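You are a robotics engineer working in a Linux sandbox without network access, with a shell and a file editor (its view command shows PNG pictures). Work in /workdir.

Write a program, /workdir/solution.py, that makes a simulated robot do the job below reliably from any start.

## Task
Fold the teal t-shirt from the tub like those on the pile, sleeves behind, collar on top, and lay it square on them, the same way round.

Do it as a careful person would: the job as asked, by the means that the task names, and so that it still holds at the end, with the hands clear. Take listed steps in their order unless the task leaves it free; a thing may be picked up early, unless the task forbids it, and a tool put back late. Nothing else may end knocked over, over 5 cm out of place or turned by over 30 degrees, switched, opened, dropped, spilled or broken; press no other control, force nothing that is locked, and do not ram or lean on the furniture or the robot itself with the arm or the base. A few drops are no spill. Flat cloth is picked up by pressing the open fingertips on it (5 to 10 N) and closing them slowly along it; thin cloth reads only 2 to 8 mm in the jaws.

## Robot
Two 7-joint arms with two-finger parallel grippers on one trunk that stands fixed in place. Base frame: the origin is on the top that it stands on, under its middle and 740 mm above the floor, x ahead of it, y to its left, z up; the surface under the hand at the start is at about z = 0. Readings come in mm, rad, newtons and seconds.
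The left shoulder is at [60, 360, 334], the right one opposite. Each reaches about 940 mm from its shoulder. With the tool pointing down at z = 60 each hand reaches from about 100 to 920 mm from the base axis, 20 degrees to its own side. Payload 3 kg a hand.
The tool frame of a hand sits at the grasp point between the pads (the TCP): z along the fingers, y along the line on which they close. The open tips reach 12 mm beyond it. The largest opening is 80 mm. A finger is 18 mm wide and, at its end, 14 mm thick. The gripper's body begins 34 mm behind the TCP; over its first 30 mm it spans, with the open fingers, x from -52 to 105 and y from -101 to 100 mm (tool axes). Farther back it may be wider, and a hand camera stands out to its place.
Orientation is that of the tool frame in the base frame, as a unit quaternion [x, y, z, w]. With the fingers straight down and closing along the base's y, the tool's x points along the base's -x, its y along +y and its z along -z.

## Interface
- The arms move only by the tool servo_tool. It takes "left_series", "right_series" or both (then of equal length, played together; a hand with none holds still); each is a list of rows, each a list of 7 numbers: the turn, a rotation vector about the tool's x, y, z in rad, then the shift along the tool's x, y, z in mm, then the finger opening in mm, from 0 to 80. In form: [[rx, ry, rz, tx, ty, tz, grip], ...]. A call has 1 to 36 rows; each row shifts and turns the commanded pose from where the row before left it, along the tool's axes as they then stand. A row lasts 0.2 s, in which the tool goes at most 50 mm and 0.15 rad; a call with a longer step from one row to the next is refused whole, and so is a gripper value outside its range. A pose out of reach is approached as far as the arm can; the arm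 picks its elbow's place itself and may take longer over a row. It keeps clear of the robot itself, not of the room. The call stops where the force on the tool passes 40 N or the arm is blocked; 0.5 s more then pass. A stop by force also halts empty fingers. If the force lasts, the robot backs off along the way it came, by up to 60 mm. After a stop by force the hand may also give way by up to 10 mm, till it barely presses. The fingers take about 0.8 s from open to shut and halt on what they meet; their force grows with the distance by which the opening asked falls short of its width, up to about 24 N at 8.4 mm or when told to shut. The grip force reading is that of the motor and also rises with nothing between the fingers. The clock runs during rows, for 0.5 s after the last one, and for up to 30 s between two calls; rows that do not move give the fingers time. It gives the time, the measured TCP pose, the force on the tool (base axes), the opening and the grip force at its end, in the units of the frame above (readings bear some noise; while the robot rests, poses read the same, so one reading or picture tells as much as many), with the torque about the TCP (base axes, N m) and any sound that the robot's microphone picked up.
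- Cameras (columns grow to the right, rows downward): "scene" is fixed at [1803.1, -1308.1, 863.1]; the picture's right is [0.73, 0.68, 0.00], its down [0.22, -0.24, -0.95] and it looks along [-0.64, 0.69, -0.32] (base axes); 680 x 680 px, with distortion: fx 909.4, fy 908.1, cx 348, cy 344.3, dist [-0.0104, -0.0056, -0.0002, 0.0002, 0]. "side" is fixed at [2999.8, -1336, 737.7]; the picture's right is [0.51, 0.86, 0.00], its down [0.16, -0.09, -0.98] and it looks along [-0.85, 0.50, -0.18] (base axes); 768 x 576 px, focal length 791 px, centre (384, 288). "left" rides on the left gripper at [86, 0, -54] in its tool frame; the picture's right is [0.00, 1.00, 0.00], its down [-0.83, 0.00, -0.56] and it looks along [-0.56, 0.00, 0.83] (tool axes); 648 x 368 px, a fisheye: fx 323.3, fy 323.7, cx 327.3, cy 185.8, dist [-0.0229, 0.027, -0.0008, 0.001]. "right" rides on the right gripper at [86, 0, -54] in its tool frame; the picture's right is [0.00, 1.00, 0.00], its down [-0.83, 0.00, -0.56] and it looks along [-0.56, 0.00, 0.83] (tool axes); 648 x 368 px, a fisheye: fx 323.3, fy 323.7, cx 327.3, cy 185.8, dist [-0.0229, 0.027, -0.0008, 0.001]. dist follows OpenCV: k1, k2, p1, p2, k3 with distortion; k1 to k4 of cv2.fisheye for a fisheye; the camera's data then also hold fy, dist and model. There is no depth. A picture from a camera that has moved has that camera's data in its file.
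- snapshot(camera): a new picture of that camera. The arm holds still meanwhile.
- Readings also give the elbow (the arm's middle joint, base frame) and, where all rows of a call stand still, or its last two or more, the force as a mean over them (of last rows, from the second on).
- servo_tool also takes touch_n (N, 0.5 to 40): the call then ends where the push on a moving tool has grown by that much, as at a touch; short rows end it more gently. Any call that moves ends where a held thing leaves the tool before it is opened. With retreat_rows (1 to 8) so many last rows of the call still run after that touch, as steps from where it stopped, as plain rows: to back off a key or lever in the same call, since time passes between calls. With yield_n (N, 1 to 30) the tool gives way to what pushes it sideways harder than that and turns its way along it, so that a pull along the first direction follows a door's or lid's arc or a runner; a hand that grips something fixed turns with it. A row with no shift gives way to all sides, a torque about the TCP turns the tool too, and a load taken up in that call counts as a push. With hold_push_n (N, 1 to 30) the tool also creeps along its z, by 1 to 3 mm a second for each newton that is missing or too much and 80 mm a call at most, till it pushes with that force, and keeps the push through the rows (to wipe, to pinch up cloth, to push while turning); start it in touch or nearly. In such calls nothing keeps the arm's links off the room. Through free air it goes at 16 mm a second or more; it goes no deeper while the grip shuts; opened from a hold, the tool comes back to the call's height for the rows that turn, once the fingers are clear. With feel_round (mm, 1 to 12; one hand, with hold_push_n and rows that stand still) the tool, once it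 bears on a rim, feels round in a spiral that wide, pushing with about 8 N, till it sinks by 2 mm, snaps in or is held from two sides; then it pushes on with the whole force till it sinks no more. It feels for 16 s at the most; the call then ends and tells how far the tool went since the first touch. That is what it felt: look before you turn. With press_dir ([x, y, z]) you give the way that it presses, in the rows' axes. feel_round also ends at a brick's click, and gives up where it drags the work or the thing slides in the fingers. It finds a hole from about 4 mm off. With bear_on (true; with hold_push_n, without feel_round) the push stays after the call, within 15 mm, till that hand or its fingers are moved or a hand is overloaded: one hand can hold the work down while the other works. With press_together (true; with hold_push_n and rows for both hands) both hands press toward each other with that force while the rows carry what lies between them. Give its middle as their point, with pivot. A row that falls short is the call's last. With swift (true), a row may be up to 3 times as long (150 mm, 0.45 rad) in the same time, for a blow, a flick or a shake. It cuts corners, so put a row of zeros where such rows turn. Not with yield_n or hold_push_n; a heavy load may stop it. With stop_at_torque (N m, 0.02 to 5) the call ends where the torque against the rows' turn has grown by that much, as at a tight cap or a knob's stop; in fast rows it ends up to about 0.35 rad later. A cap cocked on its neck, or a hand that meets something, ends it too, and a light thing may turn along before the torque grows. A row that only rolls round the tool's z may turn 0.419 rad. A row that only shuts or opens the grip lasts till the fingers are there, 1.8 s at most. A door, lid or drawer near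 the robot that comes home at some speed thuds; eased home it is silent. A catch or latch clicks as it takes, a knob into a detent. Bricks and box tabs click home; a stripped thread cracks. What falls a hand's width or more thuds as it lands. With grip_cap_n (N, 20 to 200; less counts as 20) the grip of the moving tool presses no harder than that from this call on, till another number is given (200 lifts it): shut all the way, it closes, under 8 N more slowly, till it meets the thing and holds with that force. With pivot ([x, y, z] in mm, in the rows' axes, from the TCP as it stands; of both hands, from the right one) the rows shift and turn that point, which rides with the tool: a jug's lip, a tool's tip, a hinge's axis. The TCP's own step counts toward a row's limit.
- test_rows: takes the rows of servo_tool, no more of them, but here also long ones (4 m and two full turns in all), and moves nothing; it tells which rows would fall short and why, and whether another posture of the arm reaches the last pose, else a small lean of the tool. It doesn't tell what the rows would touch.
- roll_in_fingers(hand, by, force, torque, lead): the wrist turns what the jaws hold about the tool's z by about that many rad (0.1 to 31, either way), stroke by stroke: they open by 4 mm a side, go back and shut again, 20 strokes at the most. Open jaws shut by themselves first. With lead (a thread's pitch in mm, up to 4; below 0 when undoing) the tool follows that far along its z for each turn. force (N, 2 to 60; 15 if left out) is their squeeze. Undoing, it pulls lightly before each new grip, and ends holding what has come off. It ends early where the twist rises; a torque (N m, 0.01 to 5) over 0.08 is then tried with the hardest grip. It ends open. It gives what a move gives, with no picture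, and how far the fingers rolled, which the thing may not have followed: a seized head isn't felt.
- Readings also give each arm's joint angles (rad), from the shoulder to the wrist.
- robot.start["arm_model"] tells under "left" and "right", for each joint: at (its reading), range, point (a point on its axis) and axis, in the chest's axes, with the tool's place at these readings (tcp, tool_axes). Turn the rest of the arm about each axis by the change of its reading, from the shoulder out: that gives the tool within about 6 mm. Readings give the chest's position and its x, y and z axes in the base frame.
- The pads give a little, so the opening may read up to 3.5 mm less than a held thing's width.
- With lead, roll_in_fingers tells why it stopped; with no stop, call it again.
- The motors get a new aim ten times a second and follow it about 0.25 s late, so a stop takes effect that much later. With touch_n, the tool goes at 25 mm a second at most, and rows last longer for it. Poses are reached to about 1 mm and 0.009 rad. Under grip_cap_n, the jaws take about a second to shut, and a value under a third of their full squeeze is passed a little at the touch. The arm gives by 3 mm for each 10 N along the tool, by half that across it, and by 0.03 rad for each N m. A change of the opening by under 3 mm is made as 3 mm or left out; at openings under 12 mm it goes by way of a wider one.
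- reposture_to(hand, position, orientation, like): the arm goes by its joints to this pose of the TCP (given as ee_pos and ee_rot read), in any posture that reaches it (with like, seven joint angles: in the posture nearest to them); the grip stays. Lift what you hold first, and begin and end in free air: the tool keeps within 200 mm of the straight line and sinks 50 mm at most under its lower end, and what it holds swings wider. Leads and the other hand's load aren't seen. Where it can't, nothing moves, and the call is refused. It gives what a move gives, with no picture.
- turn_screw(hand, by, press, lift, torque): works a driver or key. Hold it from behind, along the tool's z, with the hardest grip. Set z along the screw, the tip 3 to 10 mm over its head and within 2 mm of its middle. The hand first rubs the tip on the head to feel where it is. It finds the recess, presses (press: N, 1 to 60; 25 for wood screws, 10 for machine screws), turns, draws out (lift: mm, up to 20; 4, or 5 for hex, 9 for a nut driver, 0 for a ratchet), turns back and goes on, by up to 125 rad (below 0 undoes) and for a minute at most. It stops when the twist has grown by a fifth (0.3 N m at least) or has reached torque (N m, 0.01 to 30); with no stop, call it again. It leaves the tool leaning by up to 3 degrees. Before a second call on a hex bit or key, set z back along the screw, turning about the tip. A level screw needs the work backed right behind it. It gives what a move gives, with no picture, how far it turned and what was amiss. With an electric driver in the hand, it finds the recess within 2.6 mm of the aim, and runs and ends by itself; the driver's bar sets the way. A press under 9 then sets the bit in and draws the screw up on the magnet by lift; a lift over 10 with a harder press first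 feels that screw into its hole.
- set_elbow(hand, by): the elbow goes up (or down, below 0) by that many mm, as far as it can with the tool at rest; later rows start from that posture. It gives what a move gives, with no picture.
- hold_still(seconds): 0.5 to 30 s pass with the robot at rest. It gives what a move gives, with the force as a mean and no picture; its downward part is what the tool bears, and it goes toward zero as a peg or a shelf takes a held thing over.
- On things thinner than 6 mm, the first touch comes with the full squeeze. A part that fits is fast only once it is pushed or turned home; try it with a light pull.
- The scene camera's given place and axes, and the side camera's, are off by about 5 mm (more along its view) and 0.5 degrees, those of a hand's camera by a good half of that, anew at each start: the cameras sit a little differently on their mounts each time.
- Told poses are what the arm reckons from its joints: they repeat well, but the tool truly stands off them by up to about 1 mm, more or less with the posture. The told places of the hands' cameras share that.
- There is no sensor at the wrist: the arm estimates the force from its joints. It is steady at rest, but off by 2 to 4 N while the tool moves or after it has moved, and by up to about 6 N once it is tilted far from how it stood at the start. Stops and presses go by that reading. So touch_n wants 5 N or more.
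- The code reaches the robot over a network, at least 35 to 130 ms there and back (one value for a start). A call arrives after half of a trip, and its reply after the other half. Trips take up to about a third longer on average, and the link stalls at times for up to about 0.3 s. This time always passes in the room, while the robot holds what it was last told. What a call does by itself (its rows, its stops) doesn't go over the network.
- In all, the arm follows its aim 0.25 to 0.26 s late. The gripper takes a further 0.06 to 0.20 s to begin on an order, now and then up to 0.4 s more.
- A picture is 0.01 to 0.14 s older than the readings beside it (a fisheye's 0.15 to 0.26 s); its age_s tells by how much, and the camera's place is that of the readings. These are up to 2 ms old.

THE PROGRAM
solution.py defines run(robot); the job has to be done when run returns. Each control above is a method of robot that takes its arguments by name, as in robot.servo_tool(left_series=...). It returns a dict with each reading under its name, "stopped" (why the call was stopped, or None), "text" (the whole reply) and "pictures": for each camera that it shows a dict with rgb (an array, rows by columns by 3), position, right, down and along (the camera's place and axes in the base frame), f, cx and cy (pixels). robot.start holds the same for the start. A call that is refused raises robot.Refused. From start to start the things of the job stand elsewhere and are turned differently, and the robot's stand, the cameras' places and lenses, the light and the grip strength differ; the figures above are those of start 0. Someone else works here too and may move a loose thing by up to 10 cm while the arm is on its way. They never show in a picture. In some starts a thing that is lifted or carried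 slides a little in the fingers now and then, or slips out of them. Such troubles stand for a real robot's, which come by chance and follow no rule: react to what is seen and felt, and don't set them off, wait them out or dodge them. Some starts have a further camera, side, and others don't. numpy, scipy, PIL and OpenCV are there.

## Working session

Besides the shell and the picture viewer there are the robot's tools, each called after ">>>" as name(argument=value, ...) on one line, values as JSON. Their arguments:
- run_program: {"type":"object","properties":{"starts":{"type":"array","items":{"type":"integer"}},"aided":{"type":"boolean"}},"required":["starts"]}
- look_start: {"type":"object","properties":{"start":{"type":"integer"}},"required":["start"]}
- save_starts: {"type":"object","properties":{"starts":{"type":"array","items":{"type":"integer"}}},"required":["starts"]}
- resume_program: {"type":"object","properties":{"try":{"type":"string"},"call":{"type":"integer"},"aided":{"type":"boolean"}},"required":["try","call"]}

Start 0 reads:
time_s: 0.0
left_ee_pos: [475.4, 421.1, 325.8]
left_ee_rot: [-0.001, 1.0, 0.0, 0.001]
left_contact_force: [0.0, 0.0, 0.0]
left_torque: [0.0, 0.0, 0.0]
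left_grip_width: 79.9
left_finger_force: 0.1
left_joint angles: [-0.15, -0.38, 0.005, 2.487, 0.002, 1.033, -0.145]
left_elbow: [20.2, 353.0, 658.1]
right_ee_pos: [478.4, -80.6, 369.9]
right_ee_rot: [0.0, 1.0, 0.0, 0.0]
right_contact_force: [0.0, 0.0, 0.0]
right_torque: [0.0, 0.0, 0.0]
right_grip_width: 79.9
right_finger_force: 0.1
right_joint angles: [0.494, -0.161, 0.091, 2.154, 0.016, 1.148, 0.578]
right_elbow: [83.1, -339.0, 659.1]
chest position: [-0.0, 0.1, 333.9]
chest axes: [[1.0, 0.0, 0.0], [0.0, 1.0, 0.0], [0.0, 0.0, 1.0]]
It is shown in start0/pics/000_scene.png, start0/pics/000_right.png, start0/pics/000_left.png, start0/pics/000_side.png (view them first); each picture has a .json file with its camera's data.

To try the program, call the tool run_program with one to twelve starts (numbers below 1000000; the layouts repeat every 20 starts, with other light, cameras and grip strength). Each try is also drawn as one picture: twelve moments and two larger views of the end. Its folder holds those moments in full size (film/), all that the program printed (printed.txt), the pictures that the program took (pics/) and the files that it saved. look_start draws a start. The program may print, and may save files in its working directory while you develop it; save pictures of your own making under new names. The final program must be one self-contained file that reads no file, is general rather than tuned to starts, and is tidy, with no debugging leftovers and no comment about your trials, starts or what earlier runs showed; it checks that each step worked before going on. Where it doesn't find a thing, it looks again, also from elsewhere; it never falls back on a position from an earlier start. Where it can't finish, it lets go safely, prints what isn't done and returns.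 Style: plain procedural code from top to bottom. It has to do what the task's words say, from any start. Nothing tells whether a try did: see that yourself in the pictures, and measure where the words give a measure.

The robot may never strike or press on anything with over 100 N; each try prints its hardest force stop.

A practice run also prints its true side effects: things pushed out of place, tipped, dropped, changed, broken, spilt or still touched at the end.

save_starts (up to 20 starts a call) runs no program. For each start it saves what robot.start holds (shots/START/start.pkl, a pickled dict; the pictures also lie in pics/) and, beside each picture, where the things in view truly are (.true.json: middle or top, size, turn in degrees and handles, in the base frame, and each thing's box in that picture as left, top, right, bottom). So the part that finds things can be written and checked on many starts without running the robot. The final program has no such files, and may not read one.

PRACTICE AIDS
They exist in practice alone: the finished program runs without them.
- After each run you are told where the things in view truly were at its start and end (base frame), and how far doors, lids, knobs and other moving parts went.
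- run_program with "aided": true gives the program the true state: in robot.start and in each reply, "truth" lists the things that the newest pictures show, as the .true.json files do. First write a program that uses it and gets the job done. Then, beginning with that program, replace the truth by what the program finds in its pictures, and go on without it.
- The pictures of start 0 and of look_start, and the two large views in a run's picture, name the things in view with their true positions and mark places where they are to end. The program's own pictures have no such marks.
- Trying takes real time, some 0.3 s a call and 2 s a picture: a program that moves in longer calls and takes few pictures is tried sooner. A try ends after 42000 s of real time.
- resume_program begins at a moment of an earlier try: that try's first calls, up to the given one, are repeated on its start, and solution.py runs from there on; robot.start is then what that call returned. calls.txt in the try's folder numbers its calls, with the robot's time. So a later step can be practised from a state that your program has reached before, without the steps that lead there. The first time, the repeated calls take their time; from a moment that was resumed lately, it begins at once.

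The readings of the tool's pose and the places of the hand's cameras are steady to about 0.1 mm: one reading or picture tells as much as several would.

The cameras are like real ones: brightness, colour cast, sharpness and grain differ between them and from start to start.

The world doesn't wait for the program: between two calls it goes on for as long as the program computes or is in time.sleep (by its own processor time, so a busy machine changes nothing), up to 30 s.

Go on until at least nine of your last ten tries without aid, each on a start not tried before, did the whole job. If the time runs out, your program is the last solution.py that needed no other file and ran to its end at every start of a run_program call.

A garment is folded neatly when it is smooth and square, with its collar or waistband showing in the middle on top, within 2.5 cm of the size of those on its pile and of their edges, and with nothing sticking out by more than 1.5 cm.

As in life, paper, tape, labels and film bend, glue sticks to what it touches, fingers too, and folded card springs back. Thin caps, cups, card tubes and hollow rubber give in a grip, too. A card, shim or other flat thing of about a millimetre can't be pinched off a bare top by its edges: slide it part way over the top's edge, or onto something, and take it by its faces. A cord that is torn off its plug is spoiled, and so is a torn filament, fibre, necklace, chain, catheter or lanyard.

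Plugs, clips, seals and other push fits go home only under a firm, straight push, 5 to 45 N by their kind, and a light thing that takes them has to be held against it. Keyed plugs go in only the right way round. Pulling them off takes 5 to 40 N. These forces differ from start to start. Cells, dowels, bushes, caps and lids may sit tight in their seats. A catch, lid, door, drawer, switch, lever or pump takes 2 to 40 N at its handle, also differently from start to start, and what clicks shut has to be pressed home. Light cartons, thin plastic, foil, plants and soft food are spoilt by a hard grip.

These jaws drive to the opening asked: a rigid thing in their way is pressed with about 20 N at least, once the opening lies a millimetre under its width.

```bash
cd /workdir; ls -laR . | head -50; cat start0/pics/*.json; nproc; free -g; python3 -V
```

```text
.:
total 16
drwxr-xr-x  4 agent agent 4096 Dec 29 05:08 .
drwxr-xr-x 22 root  root  4096 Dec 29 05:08 ..
drwxr-xr-x  2 agent agent 4096 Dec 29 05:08 pics
drwxr-xr-x  3 agent agent 4096 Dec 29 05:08 start0

./pics:
total 8
drwxr-xr-x 2 agent agent 4096 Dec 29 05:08 .
drwxr-xr-x 4 agent agent 4096 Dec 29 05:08 ..

./start0:
total 12
drwxr-xr-x 3 agent agent 4096 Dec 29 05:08 .
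drwxr-xr-x 4 agent agent 4096 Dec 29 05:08 ..
drwxr-xr-x 2 agent agent 4096 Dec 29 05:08 pics

./start0/pics:
total 2136
drwxr-xr-x 2 agent agent   4096 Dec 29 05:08 .
drwxr-xr-x 3 agent agent   4096 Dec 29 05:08 ..
-rw-r--r-- 1 agent agent    268 Jan  1  1970 000_left.json
-rw-r--r-- 1 agent agent 363911 Jan  1  1970 000_left.png
-rw-r--r-- 1 agent agent    267 Jan  1  1970 000_right.json
-rw-r--r-- 1 agent agent 314837 Jan  1  1970 000_right.png
-rw-r--r-- 1 agent agent    276 Jan  1  1970 000_scene.json
-rw-r--r-- 1 agent agent 751518 Jan  1  1970 000_scene.png
-rw-r--r-- 1 agent agent    197 Jan  1  1970 000_side.json
-rw-r--r-- 1 agent agent 729051 Jan  1  1970 000_side.png
{"position": [388.4, 421.7, 378.6], "right": [-0.0013, 1.0, -0.0002], "down": [0.8251, 0.0012, 0.5651], "along": [0.5651, 0.0005, -0.8251], "f": 323.3, "cx": 327.3, "cy": 185.8, "fy": 323.7, "dist": [-0.0229, 0.027, -0.0008, 0.001], "model": "fisheye", "age_s": 0.249}{"position": [392.5, -80.8, 424.1], "right": [0.0014, 1.0, -0.0006], "down": [0.826, -0.0008, 0.5638], "along": [0.5638, -0.0013, -0.826], "f": 323.3, "cx": 327.3, "cy": 185.8, "fy": 323.7, "dist": [-0.0229, 0.027, -0.0008, 0.001], "model": "fisheye", "age_s": 0.216}{"position": [1803.1, -1308.1, 863.1], "right": [0.7327, 0.6806, 0.0], "down": [0.2183, -0.2351, -0.9471], "along": [-0.6446, 0.694, -0.3208], "f": 909.4, "cx": 348.0, "cy": 344.3, "fy": 908.1, "dist": [-0.0104, -0.0056, -0.0002, 0.0002, 0], "model": "radial", "age_s": 0.107}{"position": [2999.8, -1336.0, 737.7], "right": [0.5098, 0.8603, 0.0], "down": [0.1567, -0.0928, -0.9833], "along": [-0.8459, 0.5012, -0.1821], "f": 791.3, "cx": 384.0, "cy": 288.0, "age_s": 0.083}2
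               total        used        free      shared  buff/cache   available
Mem:               3           0           3           0           0           3
Swap:              0           0           0
Python 3.13.15
```

View /workdir/start0/pics/000_scene.png

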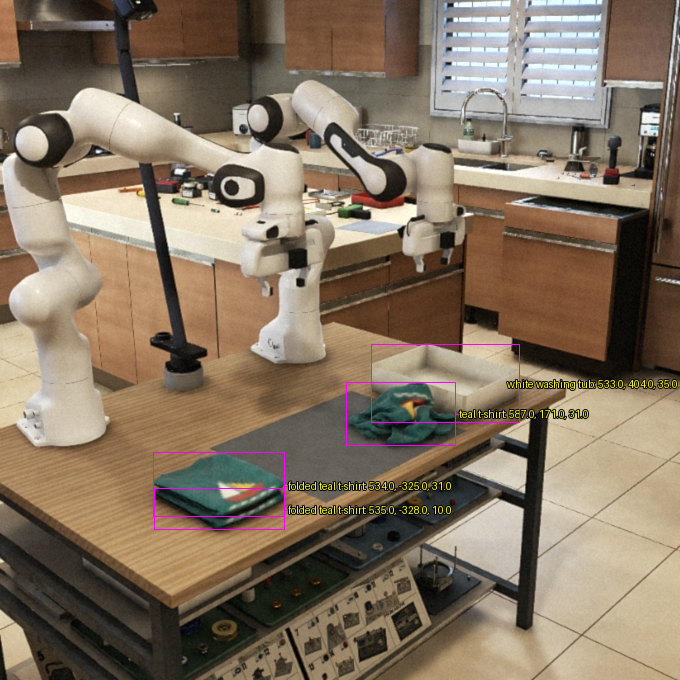

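View /workdir/start0/pics/000_right.png

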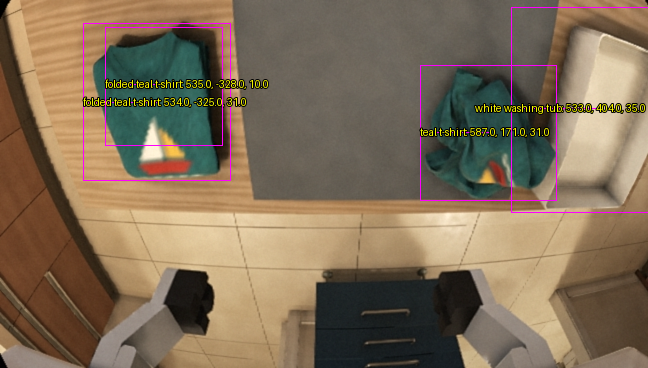

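View /workdir/start0/pics/000_left.png

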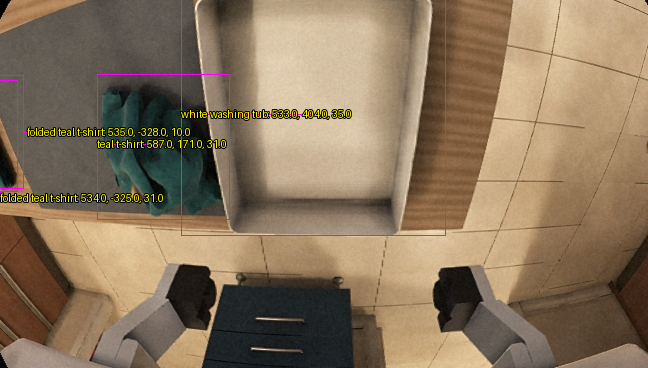

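View /workdir/start0/pics/000_side.png

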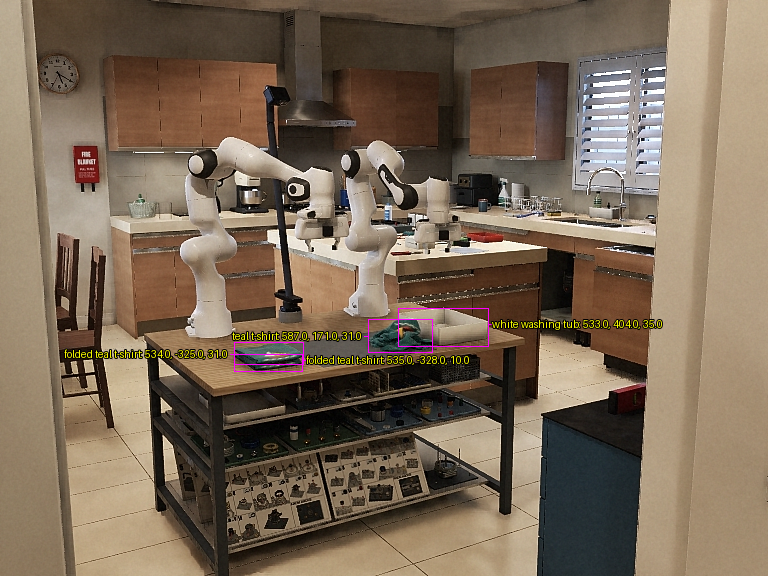

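>>> save_starts(starts=[0,1,2,3,4,5,6,7,8,9,10,11,12,13,14,15,16,17,18,19])

```text
shots/0: start.pkl, pics/000_scene.true.json, pics/000_right.true.json, pics/000_left.true.json, pics/000_side.true.json
shots/1: start.pkl, pics/000_scene.true.json, pics/000_right.true.json, pics/000_left.true.json, pics/000_side.true.json
shots/2: start.pkl, pics/000_scene.true.json, pics/000_right.true.json, pics/000_left.true.json, pics/000_side.true.json
shots/3: start.pkl, pics/000_scene.true.json, pics/000_right.true.json, pics/000_left.true.json, pics/000_side.true.json
shots/4: start.pkl, pics/000_scene.true.json, pics/000_right.true.json, pics/000_left.true.json, pics/000_side.true.json
shots/5: start.pkl, pics/000_scene.true.json, pics/000_right.true.json, pics/000_left.true.json, pics/000_side.true.json
shots/6: start.pkl, pics/000_scene.true.json, pics/000_right.true.json, pics/000_left.true.json, pics/000_side.true.json
shots/7: start.pkl, pics/000_scene.true.json, pics/000_right.true.json, pics/000_left.true.json, pics/000_side.true.json
shots/8: start.pkl, pics/000_scene.true.json, pics/000_right.true.json, pics/000_left.true.json, pics/000_side.true.json
shots/9: start.pkl, pics/000_scene.true.json, pics/000_right.true.json, pics/000_left.true.json, pics/000_side.true.json
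shots/10: start.pkl, pics/000_scene.true.json, pics/000_right.true.json, pics/000_left.true.json, pics/000_side.true.json
shots/11: start.pkl, pics/000_scene.true.json, pics/000_right.true.json, pics/000_left.true.json, pics/000_side.true.json
shots/12: start.pkl, pics/000_scene.true.json, pics/000_right.true.json, pics/000_left.true.json, pics/000_side.true.json
shots/13: start.pkl, pics/000_scene.true.json, pics/000_right.true.json, pics/000_left.true.json, pics/000_side.true.json
shots/14: start.pkl, pics/000_scene.true.json, pics/000_right.true.json, pics/000_left.true.json, pics/000_side.true.json
shots/15: start.pkl, pics/000_scene.true.json, pics/000_right.true.json, pics/000_left.true.json, pics/000_side.true.json
shots/16: start.pkl, pics/000_scene.true.json, pics/000_right.true.json, pics/000_left.true.json, pics/000_side.true.json
shots/17: start.pkl, pics/000_scene.true.json, pics/000_right.true.json, pics/000_left.true.json, pics/000_side.true.json
shots/18: start.pkl, pics/000_scene.true.json, pics/000_right.true.json, pics/000_left.true.json, pics/000_side.true.json
shots/19: start.pkl, pics/000_scene.true.json, pics/000_right.true.json, pics/000_left.true.json, pics/000_side.true.json
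```

```bash
cd /workdir; ls -la shots/0 shots/0/pics; cat shots/0/pics/000_scene.true.json; echo; python3 -c "
import pickle
d=pickle.load(open('shots/0/start.pkl','rb'))
for k,v in d.items():
    if k=='pictures':
        for c,p in v.items(): print(c,{a:(b if a!='rgb' else b.shape) for a,b in p.items()})
    else: print(k,v)
"; pip list 2>/dev/null; which gcc g++ cc clang
```

```text
shots/0:
total 4068
drwxr-xr-x  3 agent agent    4096 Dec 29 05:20 .
drwxr-xr-x 22 agent agent    4096 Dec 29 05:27 ..
drwxr-xr-x  2 agent agent    4096 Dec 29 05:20 pics
-rw-r--r--  1 agent agent 4150433 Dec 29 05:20 start.pkl

shots/0/pics:
total 2232
drwxr-xr-x 2 agent agent   4096 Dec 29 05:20 .
drwxr-xr-x 3 agent agent   4096 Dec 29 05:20 ..
-rw-r--r-- 1 agent agent    268 Jan  1  1970 000_left.json
-rw-r--r-- 1 agent agent 383749 Jan  1  1970 000_left.png
-rw-r--r-- 1 agent agent    897 Jan  1  1970 000_left.true.json
-rw-r--r-- 1 agent agent    267 Jan  1  1970 000_right.json
-rw-r--r-- 1 agent agent 326845 Jan  1  1970 000_right.png
-rw-r--r-- 1 agent agent    898 Jan  1  1970 000_right.true.json
-rw-r--r-- 1 agent agent    276 Jan  1  1970 000_scene.json
-rw-r--r-- 1 agent agent 776691 Jan  1  1970 000_scene.png
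-rw-r--r-- 1 agent agent    904 Jan  1  1970 000_scene.true.json
-rw-r--r-- 1 agent agent    197 Jan  1  1970 000_side.json
-rw-r--r-- 1 agent agent 750925 Jan  1  1970 000_side.png
-rw-r--r-- 1 agent agent    904 Jan  1  1970 000_side.true.json
{"time_s": 0.0, "things": [{"name": "teal t-shirt", "centre": [587.0, 171.0, 31.0], "corners": [[569.0, 260.0, 74.0], [480.0, 103.0, 2.0], [633.0, 76.0, 1.0], [669.0, 267.0, 19.0]], "top_z": 101.0, "own_corners": [[577.0, 204.0, 8.0], [569.0, 178.0, 1.0], [499.0, 116.0, 1.0], [688.0, 195.0, 2.0]], "lies_open": 0.21, "neck": [603.0, 127.0, 2.0], "box": [346, 382, 455, 445]}, {"name": "white washing tub", "centre": [533.0, 404.0, 35.0], "size": [230.0, 300.0, 70.0], "yaw": 89.0, "tilt": 0, "foot_top_z": [0.0, 70.0], "box": [371, 344, 519, 422]}, {"name": "folded teal t-shirt", "centre": [534.0, -325.0, 31.0], "size": [189.0, 229.0, 21.0], "yaw": 91.0, "tilt": 0, "foot_top_z": [21.0, 42.0], "box": [153, 452, 284, 516]}, {"name": "folded teal t-shirt", "centre": [535.0, -328.0, 10.0], "size": [189.0, 229.0, 21.0], "yaw": 89.0, "tilt": 0, "foot_top_z": [-2.0, 22.0], "box": [154, 488, 284, 529]}]}
stopped None
text time_s: 0.0
left_ee_pos: [475.4, 421.1, 325.8]
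left_ee_rot: [-0.001, 1.0, 0.0, 0.001]
left_contact_force: [0.0, 0.0, 0.0]
left_torque: [0.0, 0.0, 0.0]
left_grip_width: 79.9
left_finger_force: 0.1
left_joint angles: [-0.15, -0.38, 0.005, 2.487, 0.002, 1.033, -0.145]
left_elbow: [20.2, 353.0, 658.1]
right_ee_pos: [478.4, -80.6, 369.9]
right_ee_rot: [0.0, 1.0, 0.0, 0.0]
right_contact_force: [0.0, 0.0, 0.0]
right_torque: [0.0, 0.0, 0.0]
right_grip_width: 79.9
right_finger_force: 0.1
right_joint angles: [0.494, -0.161, 0.091, 2.154, 0.016, 1.148, 0.578]
right_elbow: [83.1, -339.0, 659.1]
chest position: [-0.0, 0.1, 333.9]
chest axes: [[1.0, 0.0, 0.0], [0.0, 1.0, 0.0], [0.0, 0.0, 1.0]]
time_s 0.0
left_ee_pos [475.4, 421.1, 325.8]
left_ee_rot [-0.001, 1.0, 0.0, 0.001]
left_contact_force [0.0, 0.0, 0.0]
left_torque [0.0, 0.0, 0.0]
left_grip_width 79.9
left_finger_force 0.1
left_joint angles [-0.15, -0.38, 0.005, 2.487, 0.002, 1.033, -0.145]
left_elbow [20.2, 353.0, 658.1]
right_ee_pos [478.4, -80.6, 369.9]
right_ee_rot [0.0, 1.0, 0.0, 0.0]
right_contact_force [0.0, 0.0, 0.0]
right_torque [0.0, 0.0, 0.0]
right_grip_width 79.9
right_finger_force 0.1
right_joint angles [0.494, -0.161, 0.091, 2.154, 0.016, 1.148, 0.578]
right_elbow [83.1, -339.0, 659.1]
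chest position [-0.0, 0.1, 333.9]
chest axes [[1.0, 0.0, 0.0], [0.0, 1.0, 0.0], [0.0, 0.0, 1.0]]
scene {'position': array([ 1803.1, -1308.1,   863.1]), 'right': array([0.7327, 0.6806, 0.    ]), 'down': array([ 0.2183, -0.2351, -0.9471]), 'along': array([-0.6446,  0.694 , -0.3208]), 'f': 909.4, 'cx': 348.0, 'cy': 344.3, 'fy': 908.1, 'dist': array([-0.0104, -0.0056, -0.0002,  0.0002,  0.    ]), 'model': 'radial', 'age_s': 0.107, 'rgb': (680, 680, 3)}
right {'position': array([392.5, -80.8, 424.1]), 'right': array([ 1.4e-03,  1.0e+00, -6.0e-04]), 'down': array([ 8.260e-01, -8.000e-04,  5.638e-01]), 'along': array([ 0.5638, -0.0013, -0.826 ]), 'f': 323.3, 'cx': 327.3, 'cy': 185.8, 'fy': 323.7, 'dist': array([-0.0229,  0.027 , -0.0008,  0.001 ]), 'model': 'fisheye', 'age_s': 0.216, 'rgb': (368, 648, 3)}
left {'position': array([388.4, 421.7, 378.6]), 'right': array([-1.3e-03,  1.0e+00, -2.0e-04]), 'down': array([0.8251, 0.0012, 0.5651]), 'along': array([ 5.651e-01,  5.000e-04, -8.251e-01]), 'f': 323.3, 'cx': 327.3, 'cy': 185.8, 'fy': 323.7, 'dist': array([-0.0229,  0.027 , -0.0008,  0.001 ]), 'model': 'fisheye', 'age_s': 0.249, 'rgb': (368, 648, 3)}
side {'position': array([ 2999.8, -1336. ,   737.7]), 'right': array([0.5098, 0.8603, 0.    ]), 'down': array([ 0.1567, -0.0928, -0.9833]), 'along': array([-0.8459,  0.5012, -0.1821]), 'f': 791.3, 'cx': 384.0, 'cy': 288.0, 'age_s': 0.083, 'rgb': (576, 768, 3)}
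arm_model {'left': {'at': [-0.15097, -0.37996, 0.00489, 2.48709, 0.00227, 1.03323, -0.14556], 'range': [[-2.86234, 2.86234], [-1.72788, 1.72788], [-2.86234, 2.86234], [0.10472, 3.03687], [-2.86234, 2.86234], [-0.57596, 3.12414], [-3.64774, 2.07694]], 'point': [[60.0, 360.0, 0.0], [60.0, 360.0, 0.0], [-55.9, 342.4, 293.5], [19.9, 353.5, 324.1], [388.2, 408.0, 198.8], [388.2, 408.0, 198.8], [475.3, 420.9, 91.9]], 'axis': [[0.0, 0.0, -1.0], [-0.1503, 0.9886, 0.0], [0.3667, 0.0558, -0.9287], [-0.1458, 0.9893, 0.0018], [-0.8503, -0.1263, 0.5109], [-0.1469, 0.9891, -0.0001], [-0.0013, -0.0001, 1.0]], 'slides': [False, False, False, False, False, False, False], 'tcp': [475.5, 421.0, -8.1], 'tool_axes': [[-1.0, -0.002, -0.0013], [-0.002, 1.0, 0.0001], [0.0013, 0.0001, -1.0]]}, 'right': {'at': [0.49323, -0.16057, 0.09076, 2.15391, 0.01588, 1.14773, 0.57701], 'range': [[-2.86234, 2.86234], [-1.72788, 1.72788], [-2.86234, 2.86234], [0.10472, 3.03687], [-2.86234, 2.86234], [-0.57596, 3.12414], [-3.64774, 2.07694]], 'point': [[60.0, -360.0, 0.0], [60.0, -360.0, 0.0], [15.5, -383.9, 312.0], [83.4, -338.9, 325.1], [404.6, -128.6, 242.6], [404.6, -128.6, 242.6], [478.4, -80.6, 135.6]], 'axis': [[0.0, 0.0, 1.0], [-0.4735, 0.8808, 0.0], [-0.1409, -0.0757, 0.9871], [-0.5504, 0.8348, -0.0145], [0.7645, 0.4969, -0.4106], [-0.545, 0.8384, 0.0], [-0.0001, -0.0001, -1.0]], 'slides': [False, False, False, False, False, False, False], 'tcp': [478.4, -80.6, 35.6], 'tool_axes': [[-1.0, 0.0005, 0.0001], [0.0005, 1.0, -0.0001], [-0.0001, -0.0001, -1.0]]}}which: no gcc in (/usr/local/sbin:/usr/local/bin:/usr/sbin:/usr/bin:/sbin:/bin)
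which: no g++ in (/usr/local/sbin:/usr/local/bin:/usr/sbin:/usr/bin:/sbin:/bin)
which: no cc in (/usr/local/sbin:/usr/local/bin:/usr/sbin:/usr/bin:/sbin:/bin)
which: no clang in (/usr/local/sbin:/usr/local/bin:/usr/sbin:/usr/bin:/sbin:/bin)
```

View /tmp/m.png

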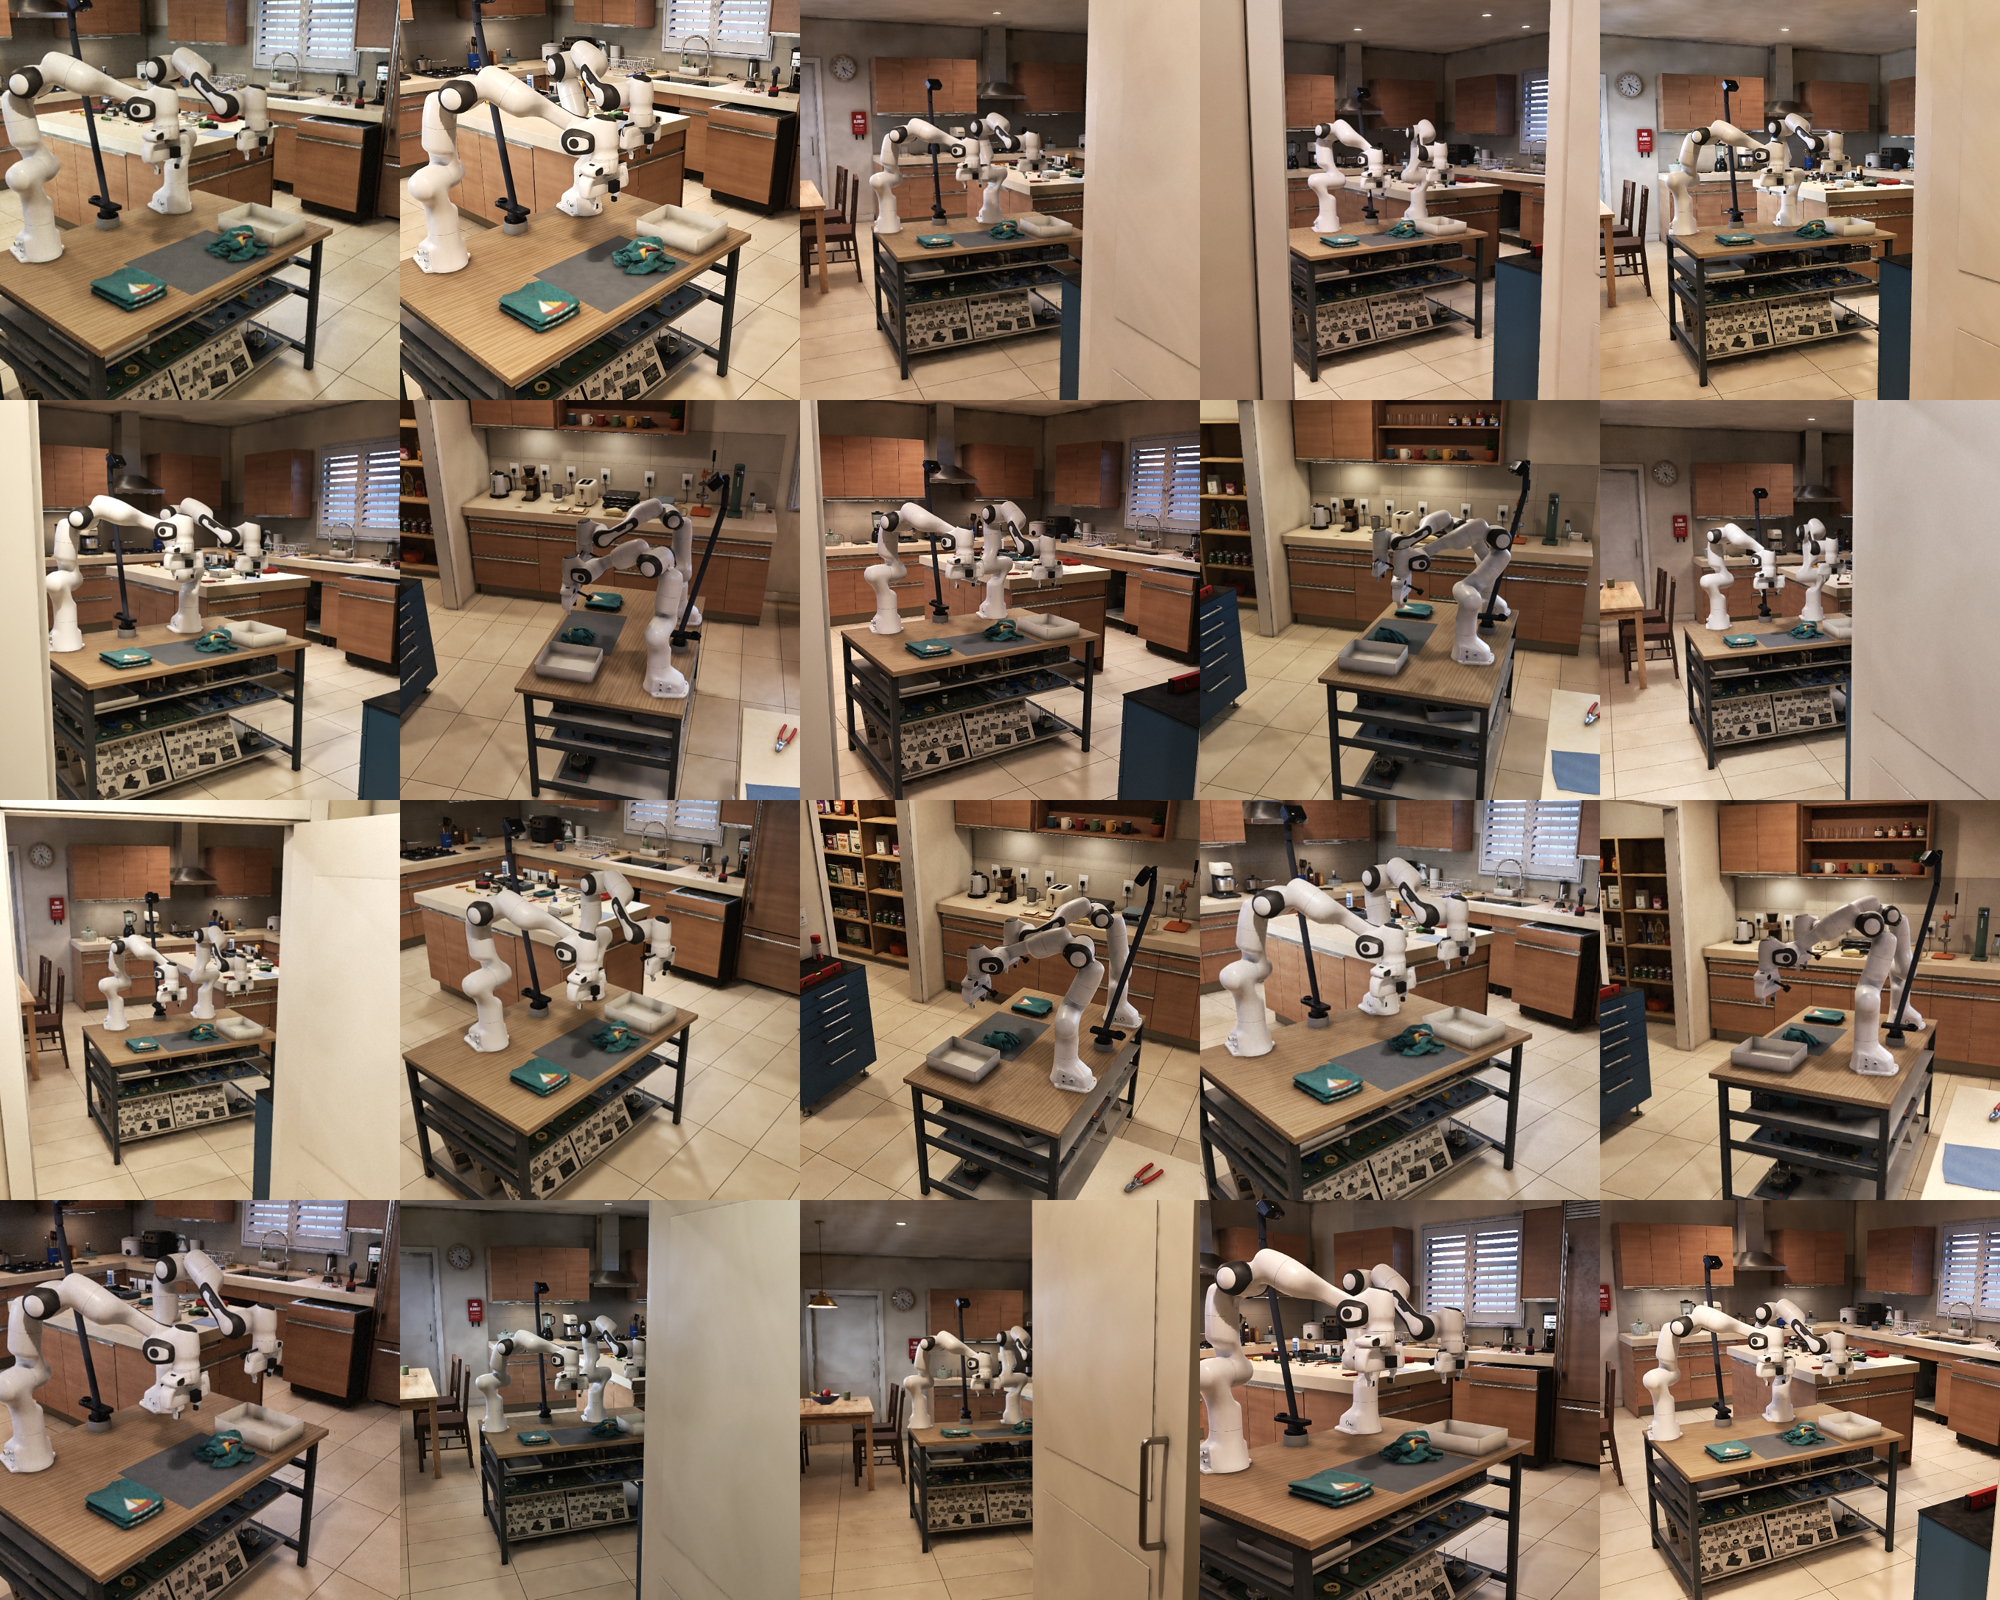

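View /tmp/m0.png

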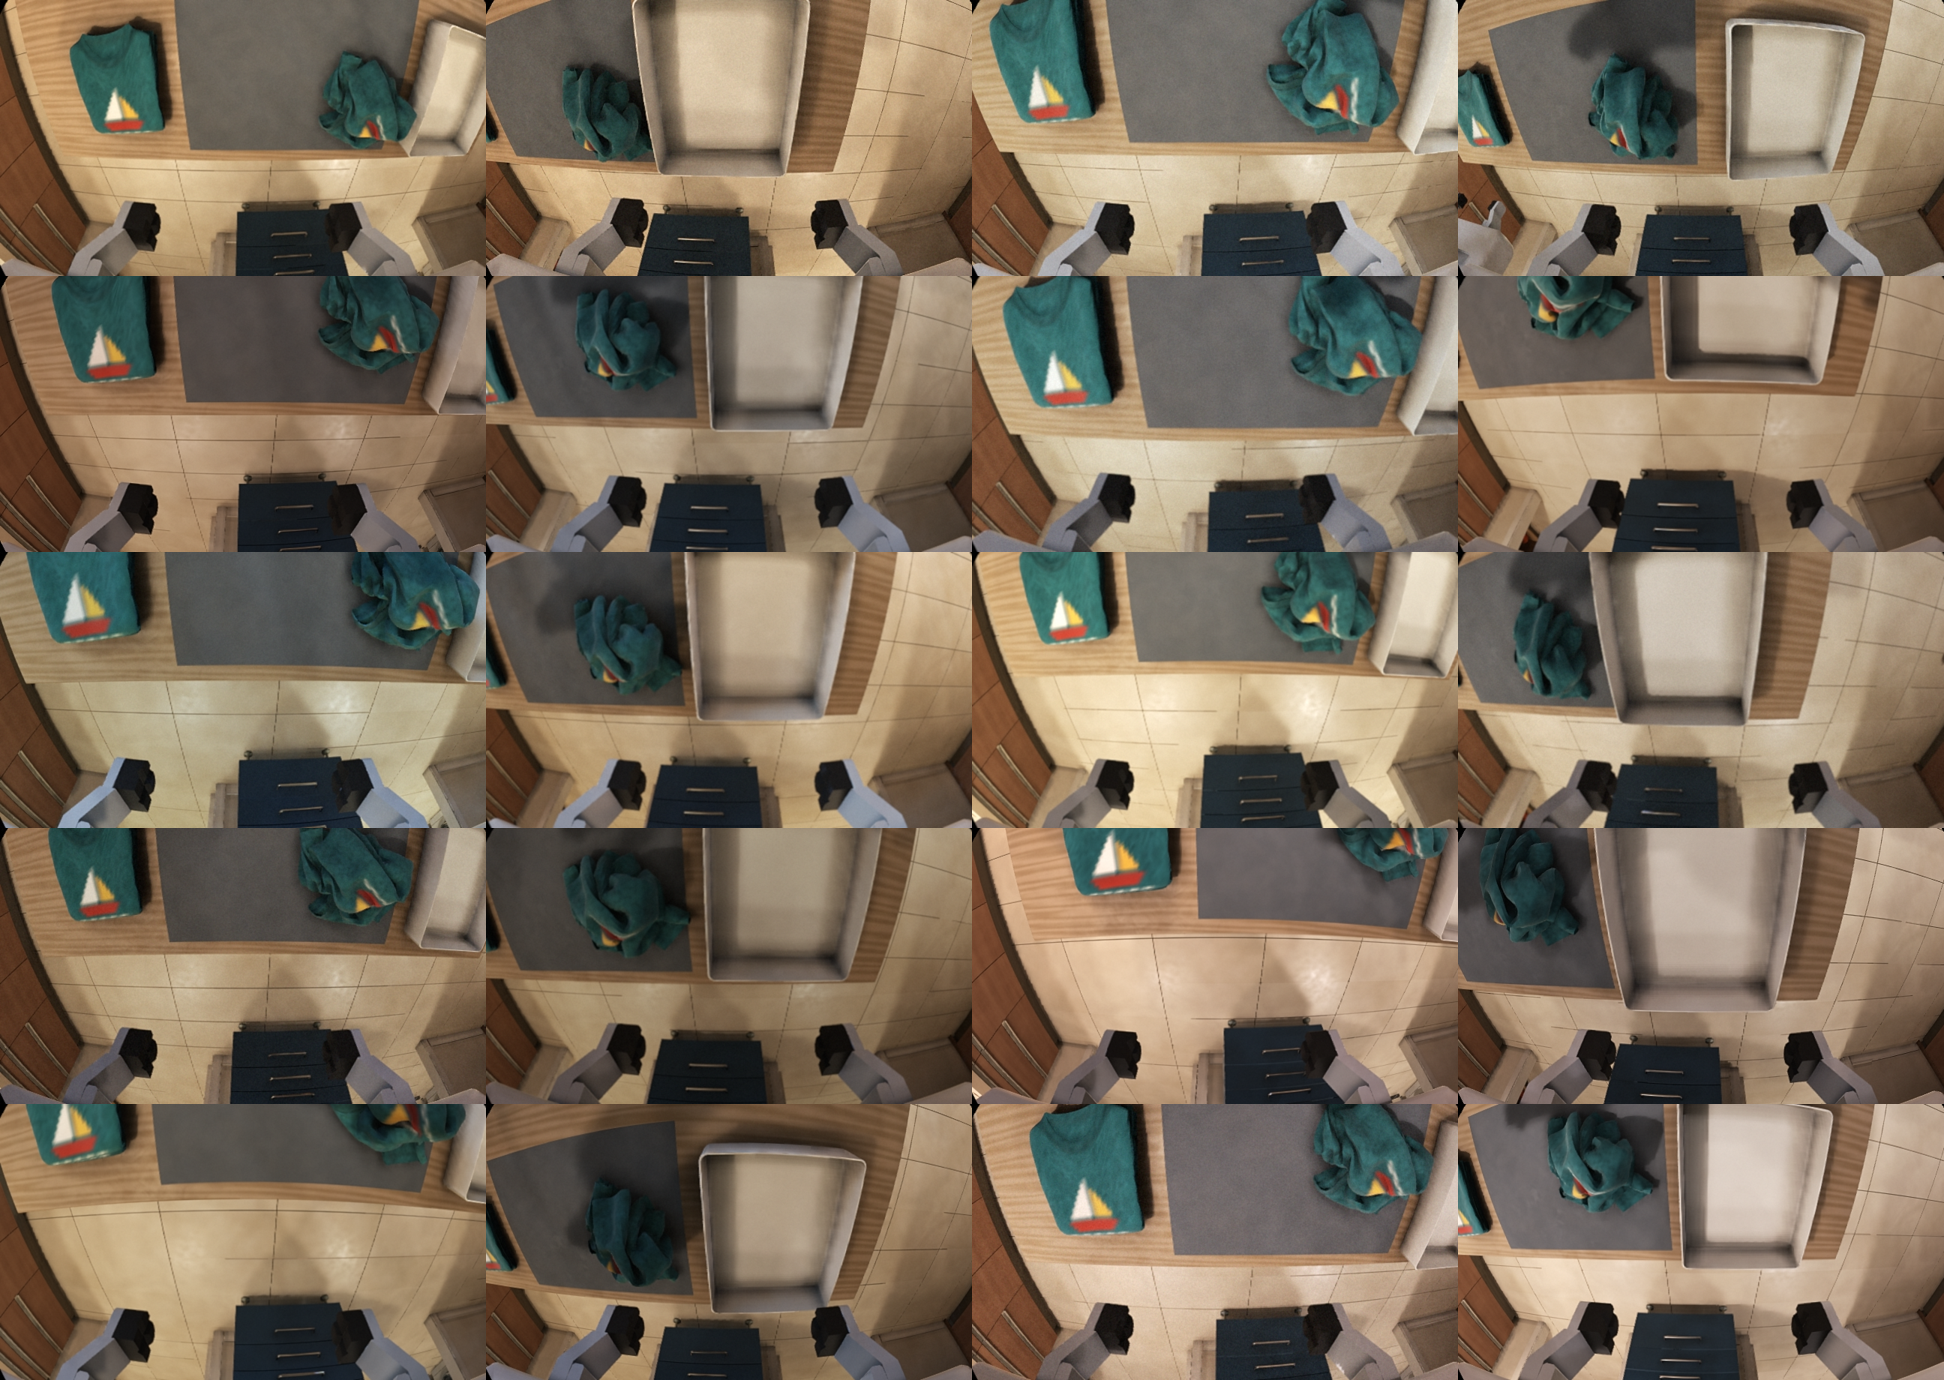

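View /tmp/m1.png

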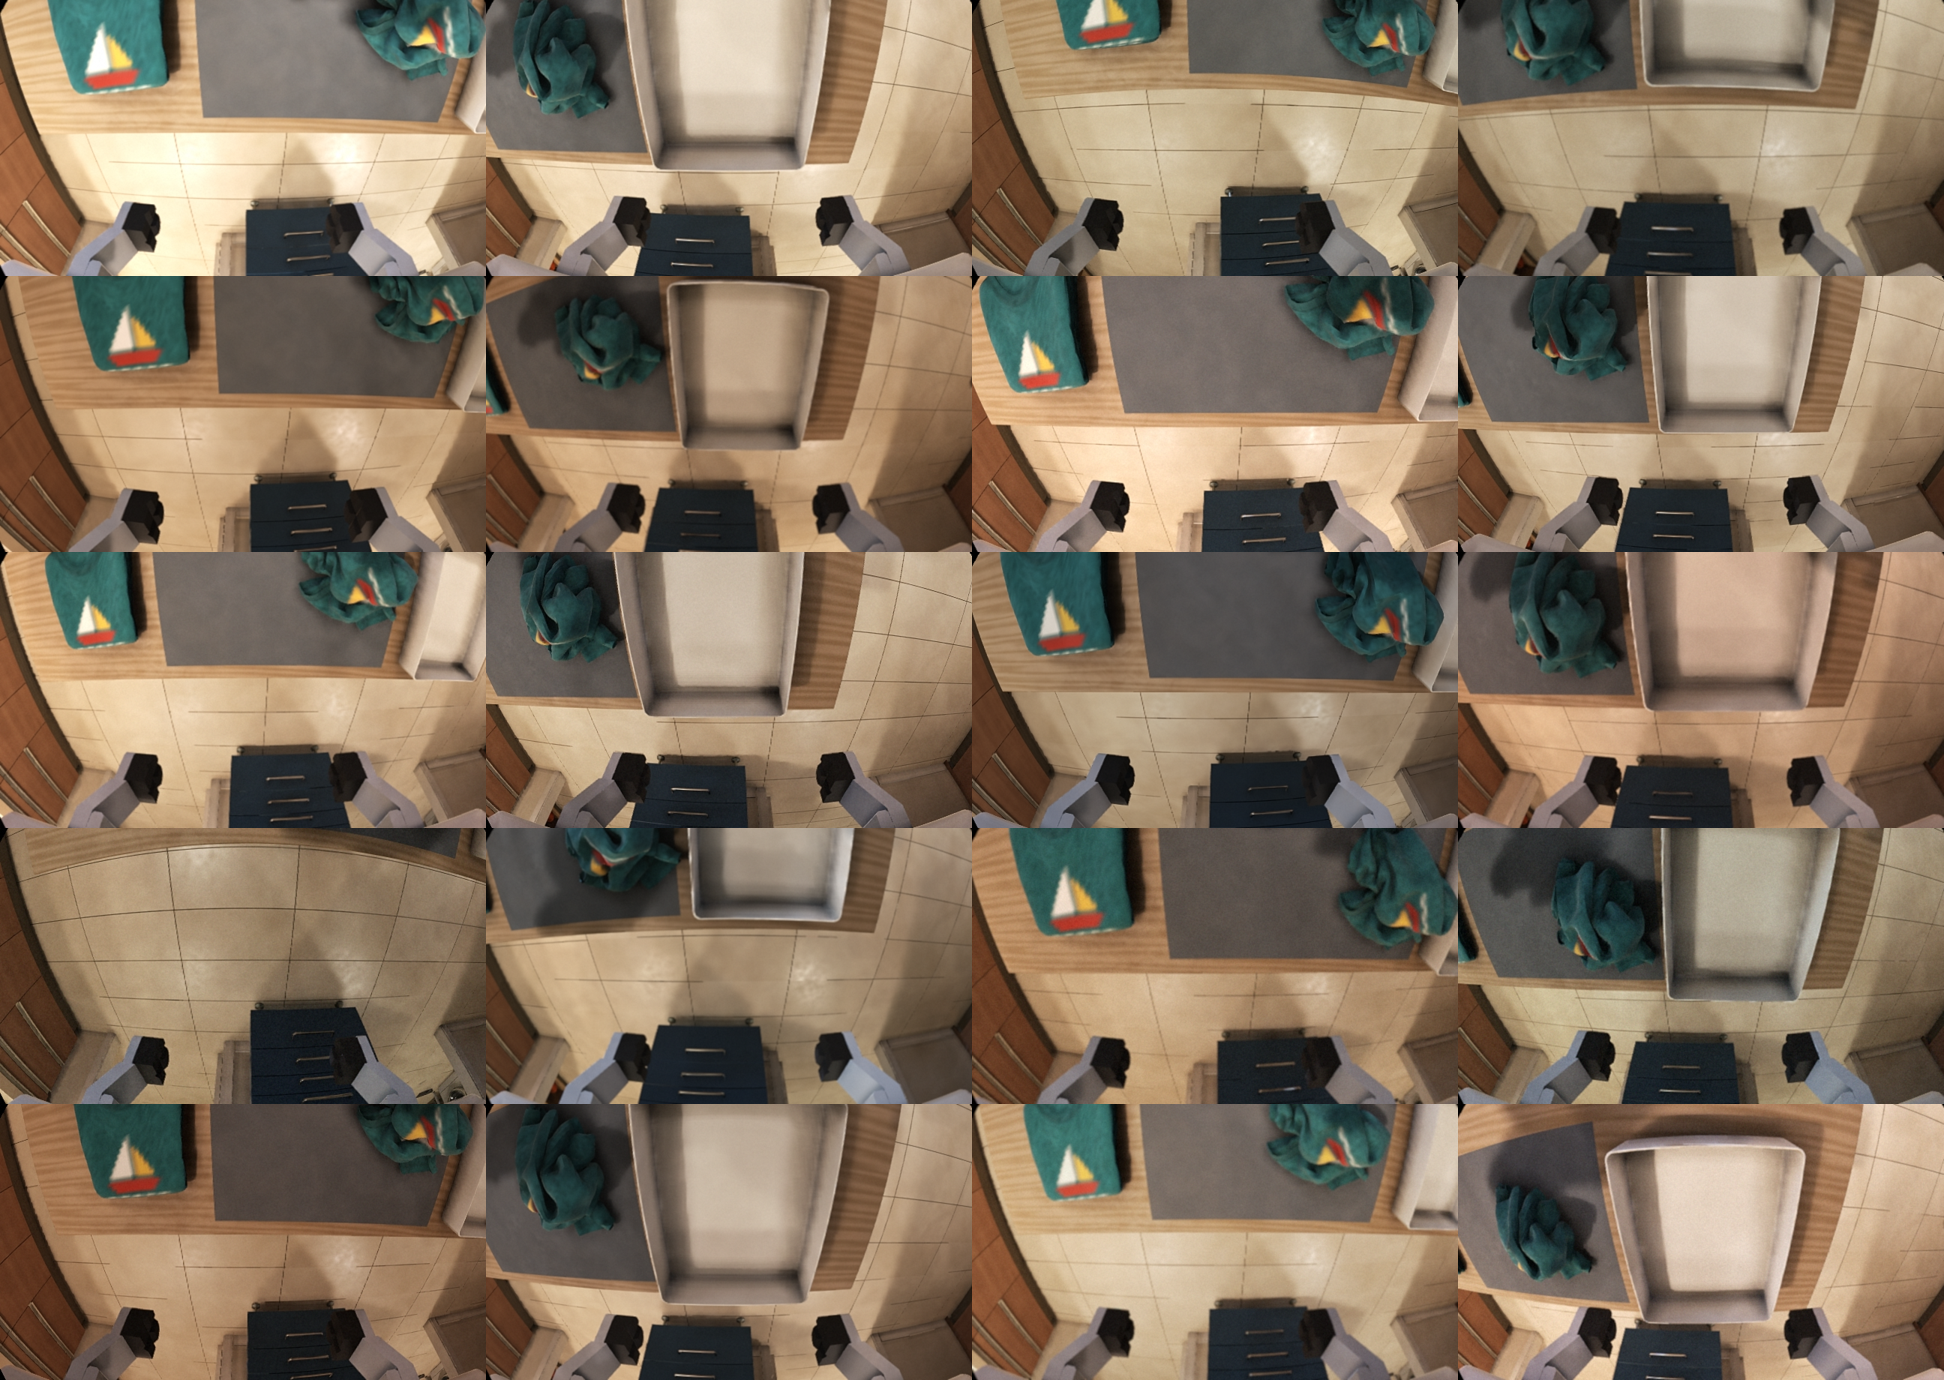

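```bash
mkdir -p /workdir/dev; cd /workdir; cat > dev/base.py <<'EOF'
import time
import numpy as np
import cv2
from scipy import ndimage
from scipy.spatial.transform import Rotation as Rot

HANDS = ("left", "right")
DOWN = Rot.from_quat([0, 1, 0, 0])
S = {}


def note(reply):
    for h in HANDS:
        if h + "_ee_pos" in reply:
            S[h] = (np.array(reply[h + "_ee_pos"], float), Rot.from_quat(reply[h + "_ee_rot"]))
    S["last"] = reply
    return reply


def begin(robot):
    S["robot"] = robot
    note(robot.start)
    S["grip"] = {h: 80.0 if robot.start[h + "_grip_width"] > 70 else (0.0 if robot.start[h + "_grip_width"] < 15 else robot.start[h + "_grip_width"]) for h in HANDS}


def ori(yaw=0.0, pitch=0.0, roll=0.0):
    """Fingers down, turned by yaw about the vertical; pitch swings the fingertips toward the camera side."""
    return Rot.from_euler("z", yaw, degrees=True) * Rot.from_euler("y", pitch, degrees=True) * Rot.from_euler("x", roll, degrees=True) * DOWN


def rows_of(hand, poses):
    p, r = S[hand]
    rows = []
    for q, s, g in poses:
        rows.append([*map(float, (r.inv() * s).as_rotvec()), *map(float, r.inv().apply(q - p)), float(g)])
        p, r = q, s
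    return rows


def play(tracks, **kw):
    n = len(next(iter(tracks.values())))
    rows = {h: rows_of(h, t) for h, t in tracks.items()}
    for i in range(0, n, 36):
        reply = note(S["robot"].servo_tool(**{h + "_series": r[i:i + 36] for h, r in rows.items()}, **kw))
        if reply["stopped"]:
            print("stopped:", reply["stopped"])
            break
    for h, t in tracks.items():
        S["grip"][h] = t[-1][2]
    return reply


def path(legs, step=45.0, turn=0.14):
    """legs: list of {hand: (pos, rot, grip)} (None keeps a value), optional key 'step' / 'n'."""
    hands = [h for h in HANDS if any(h in leg for leg in legs)]
    cur = {h: (S[h][0], S[h][1], S["grip"][h]) for h in hands}
    tracks = {h: [] for h in hands}
    for leg in legs:
        goal = {}
        n = leg.get("n", 1)
        for h in hands:
            want = (tuple(leg.get(h, ())) + (None,) * 3)[:3]
            goal[h] = (cur[h][0] if want[0] is None else np.array(want[0], float),
                       cur[h][1] if want[1] is None else want[1],
                       cur[h][2] if want[2] is None else want[2])
            n = max(n, np.linalg.norm(goal[h][0] - cur[h][0]) / leg.get("step", step),
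                    (cur[h][1].inv() * goal[h][1]).magnitude() / turn)
        n = int(np.ceil(n))
        for h in hands:
            w = (cur[h][1].inv() * goal[h][1]).as_rotvec()
            for k in range(1, n + 1):
                tracks[h].append((cur[h][0] + (goal[h][0] - cur[h][0]) * k / n, cur[h][1] * Rot.from_rotvec(w * k / n), goal[h][2]))
        cur = goal
    return tracks


def go(*legs, step=45.0, turn=0.14, **kw):
    return play(path(legs, step, turn), **kw)


CAM_AT = np.array([86.0, 0, -54])
CAM_TILT = 34.3


def cam_pose(eye, yaw=0.0, lean=0.0):
    """Tool pose that puts the camera at eye; lean 0 looks straight down, lean>0 looks toward the fingers' side."""
    r = ori(yaw, CAM_TILT - lean)
    return np.array(eye, float) - r.apply(CAM_AT), r


def snap(cam):
    return S["robot"].snapshot(camera=cam)["pictures"][cam]
EOF
cat > dev/e1.py <<'EOF'
def run(robot):
    begin(robot)
    t0 = time.time()
    print([k for k in robot.start])
    tr = {t["name"]: t for t in robot.start["truth"]} if isinstance(robot.start["truth"], list) else None
    print(robot.start["truth"])
    c = np.array([587, 171, 0.])
    r = go({"left": cam_pose([560, 171, 330]), "right": cam_pose([520, -325, 330])})
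    print(r["text"], list(r["pictures"]), time.time() - t0)
    snap("left"); print(time.time() - t0)
    snap("right"); print(time.time() - t0)
    r = go({"left": cam_pose([430, 200, 620]), "right": cam_pose([400, -200, 620])})
    print(r["text"], time.time() - t0)
    snap("left"); snap("right")
    r = go({"left": cam_pose([400, 171, 200], 0, 45), "right": cam_pose([300, -325, 150], 0, 60)})
    print(r["text"], time.time() - t0)
    snap("left"); snap("right")
EOF
cat dev/base.py dev/e1.py > solution.py
```

```text
(no output)
```

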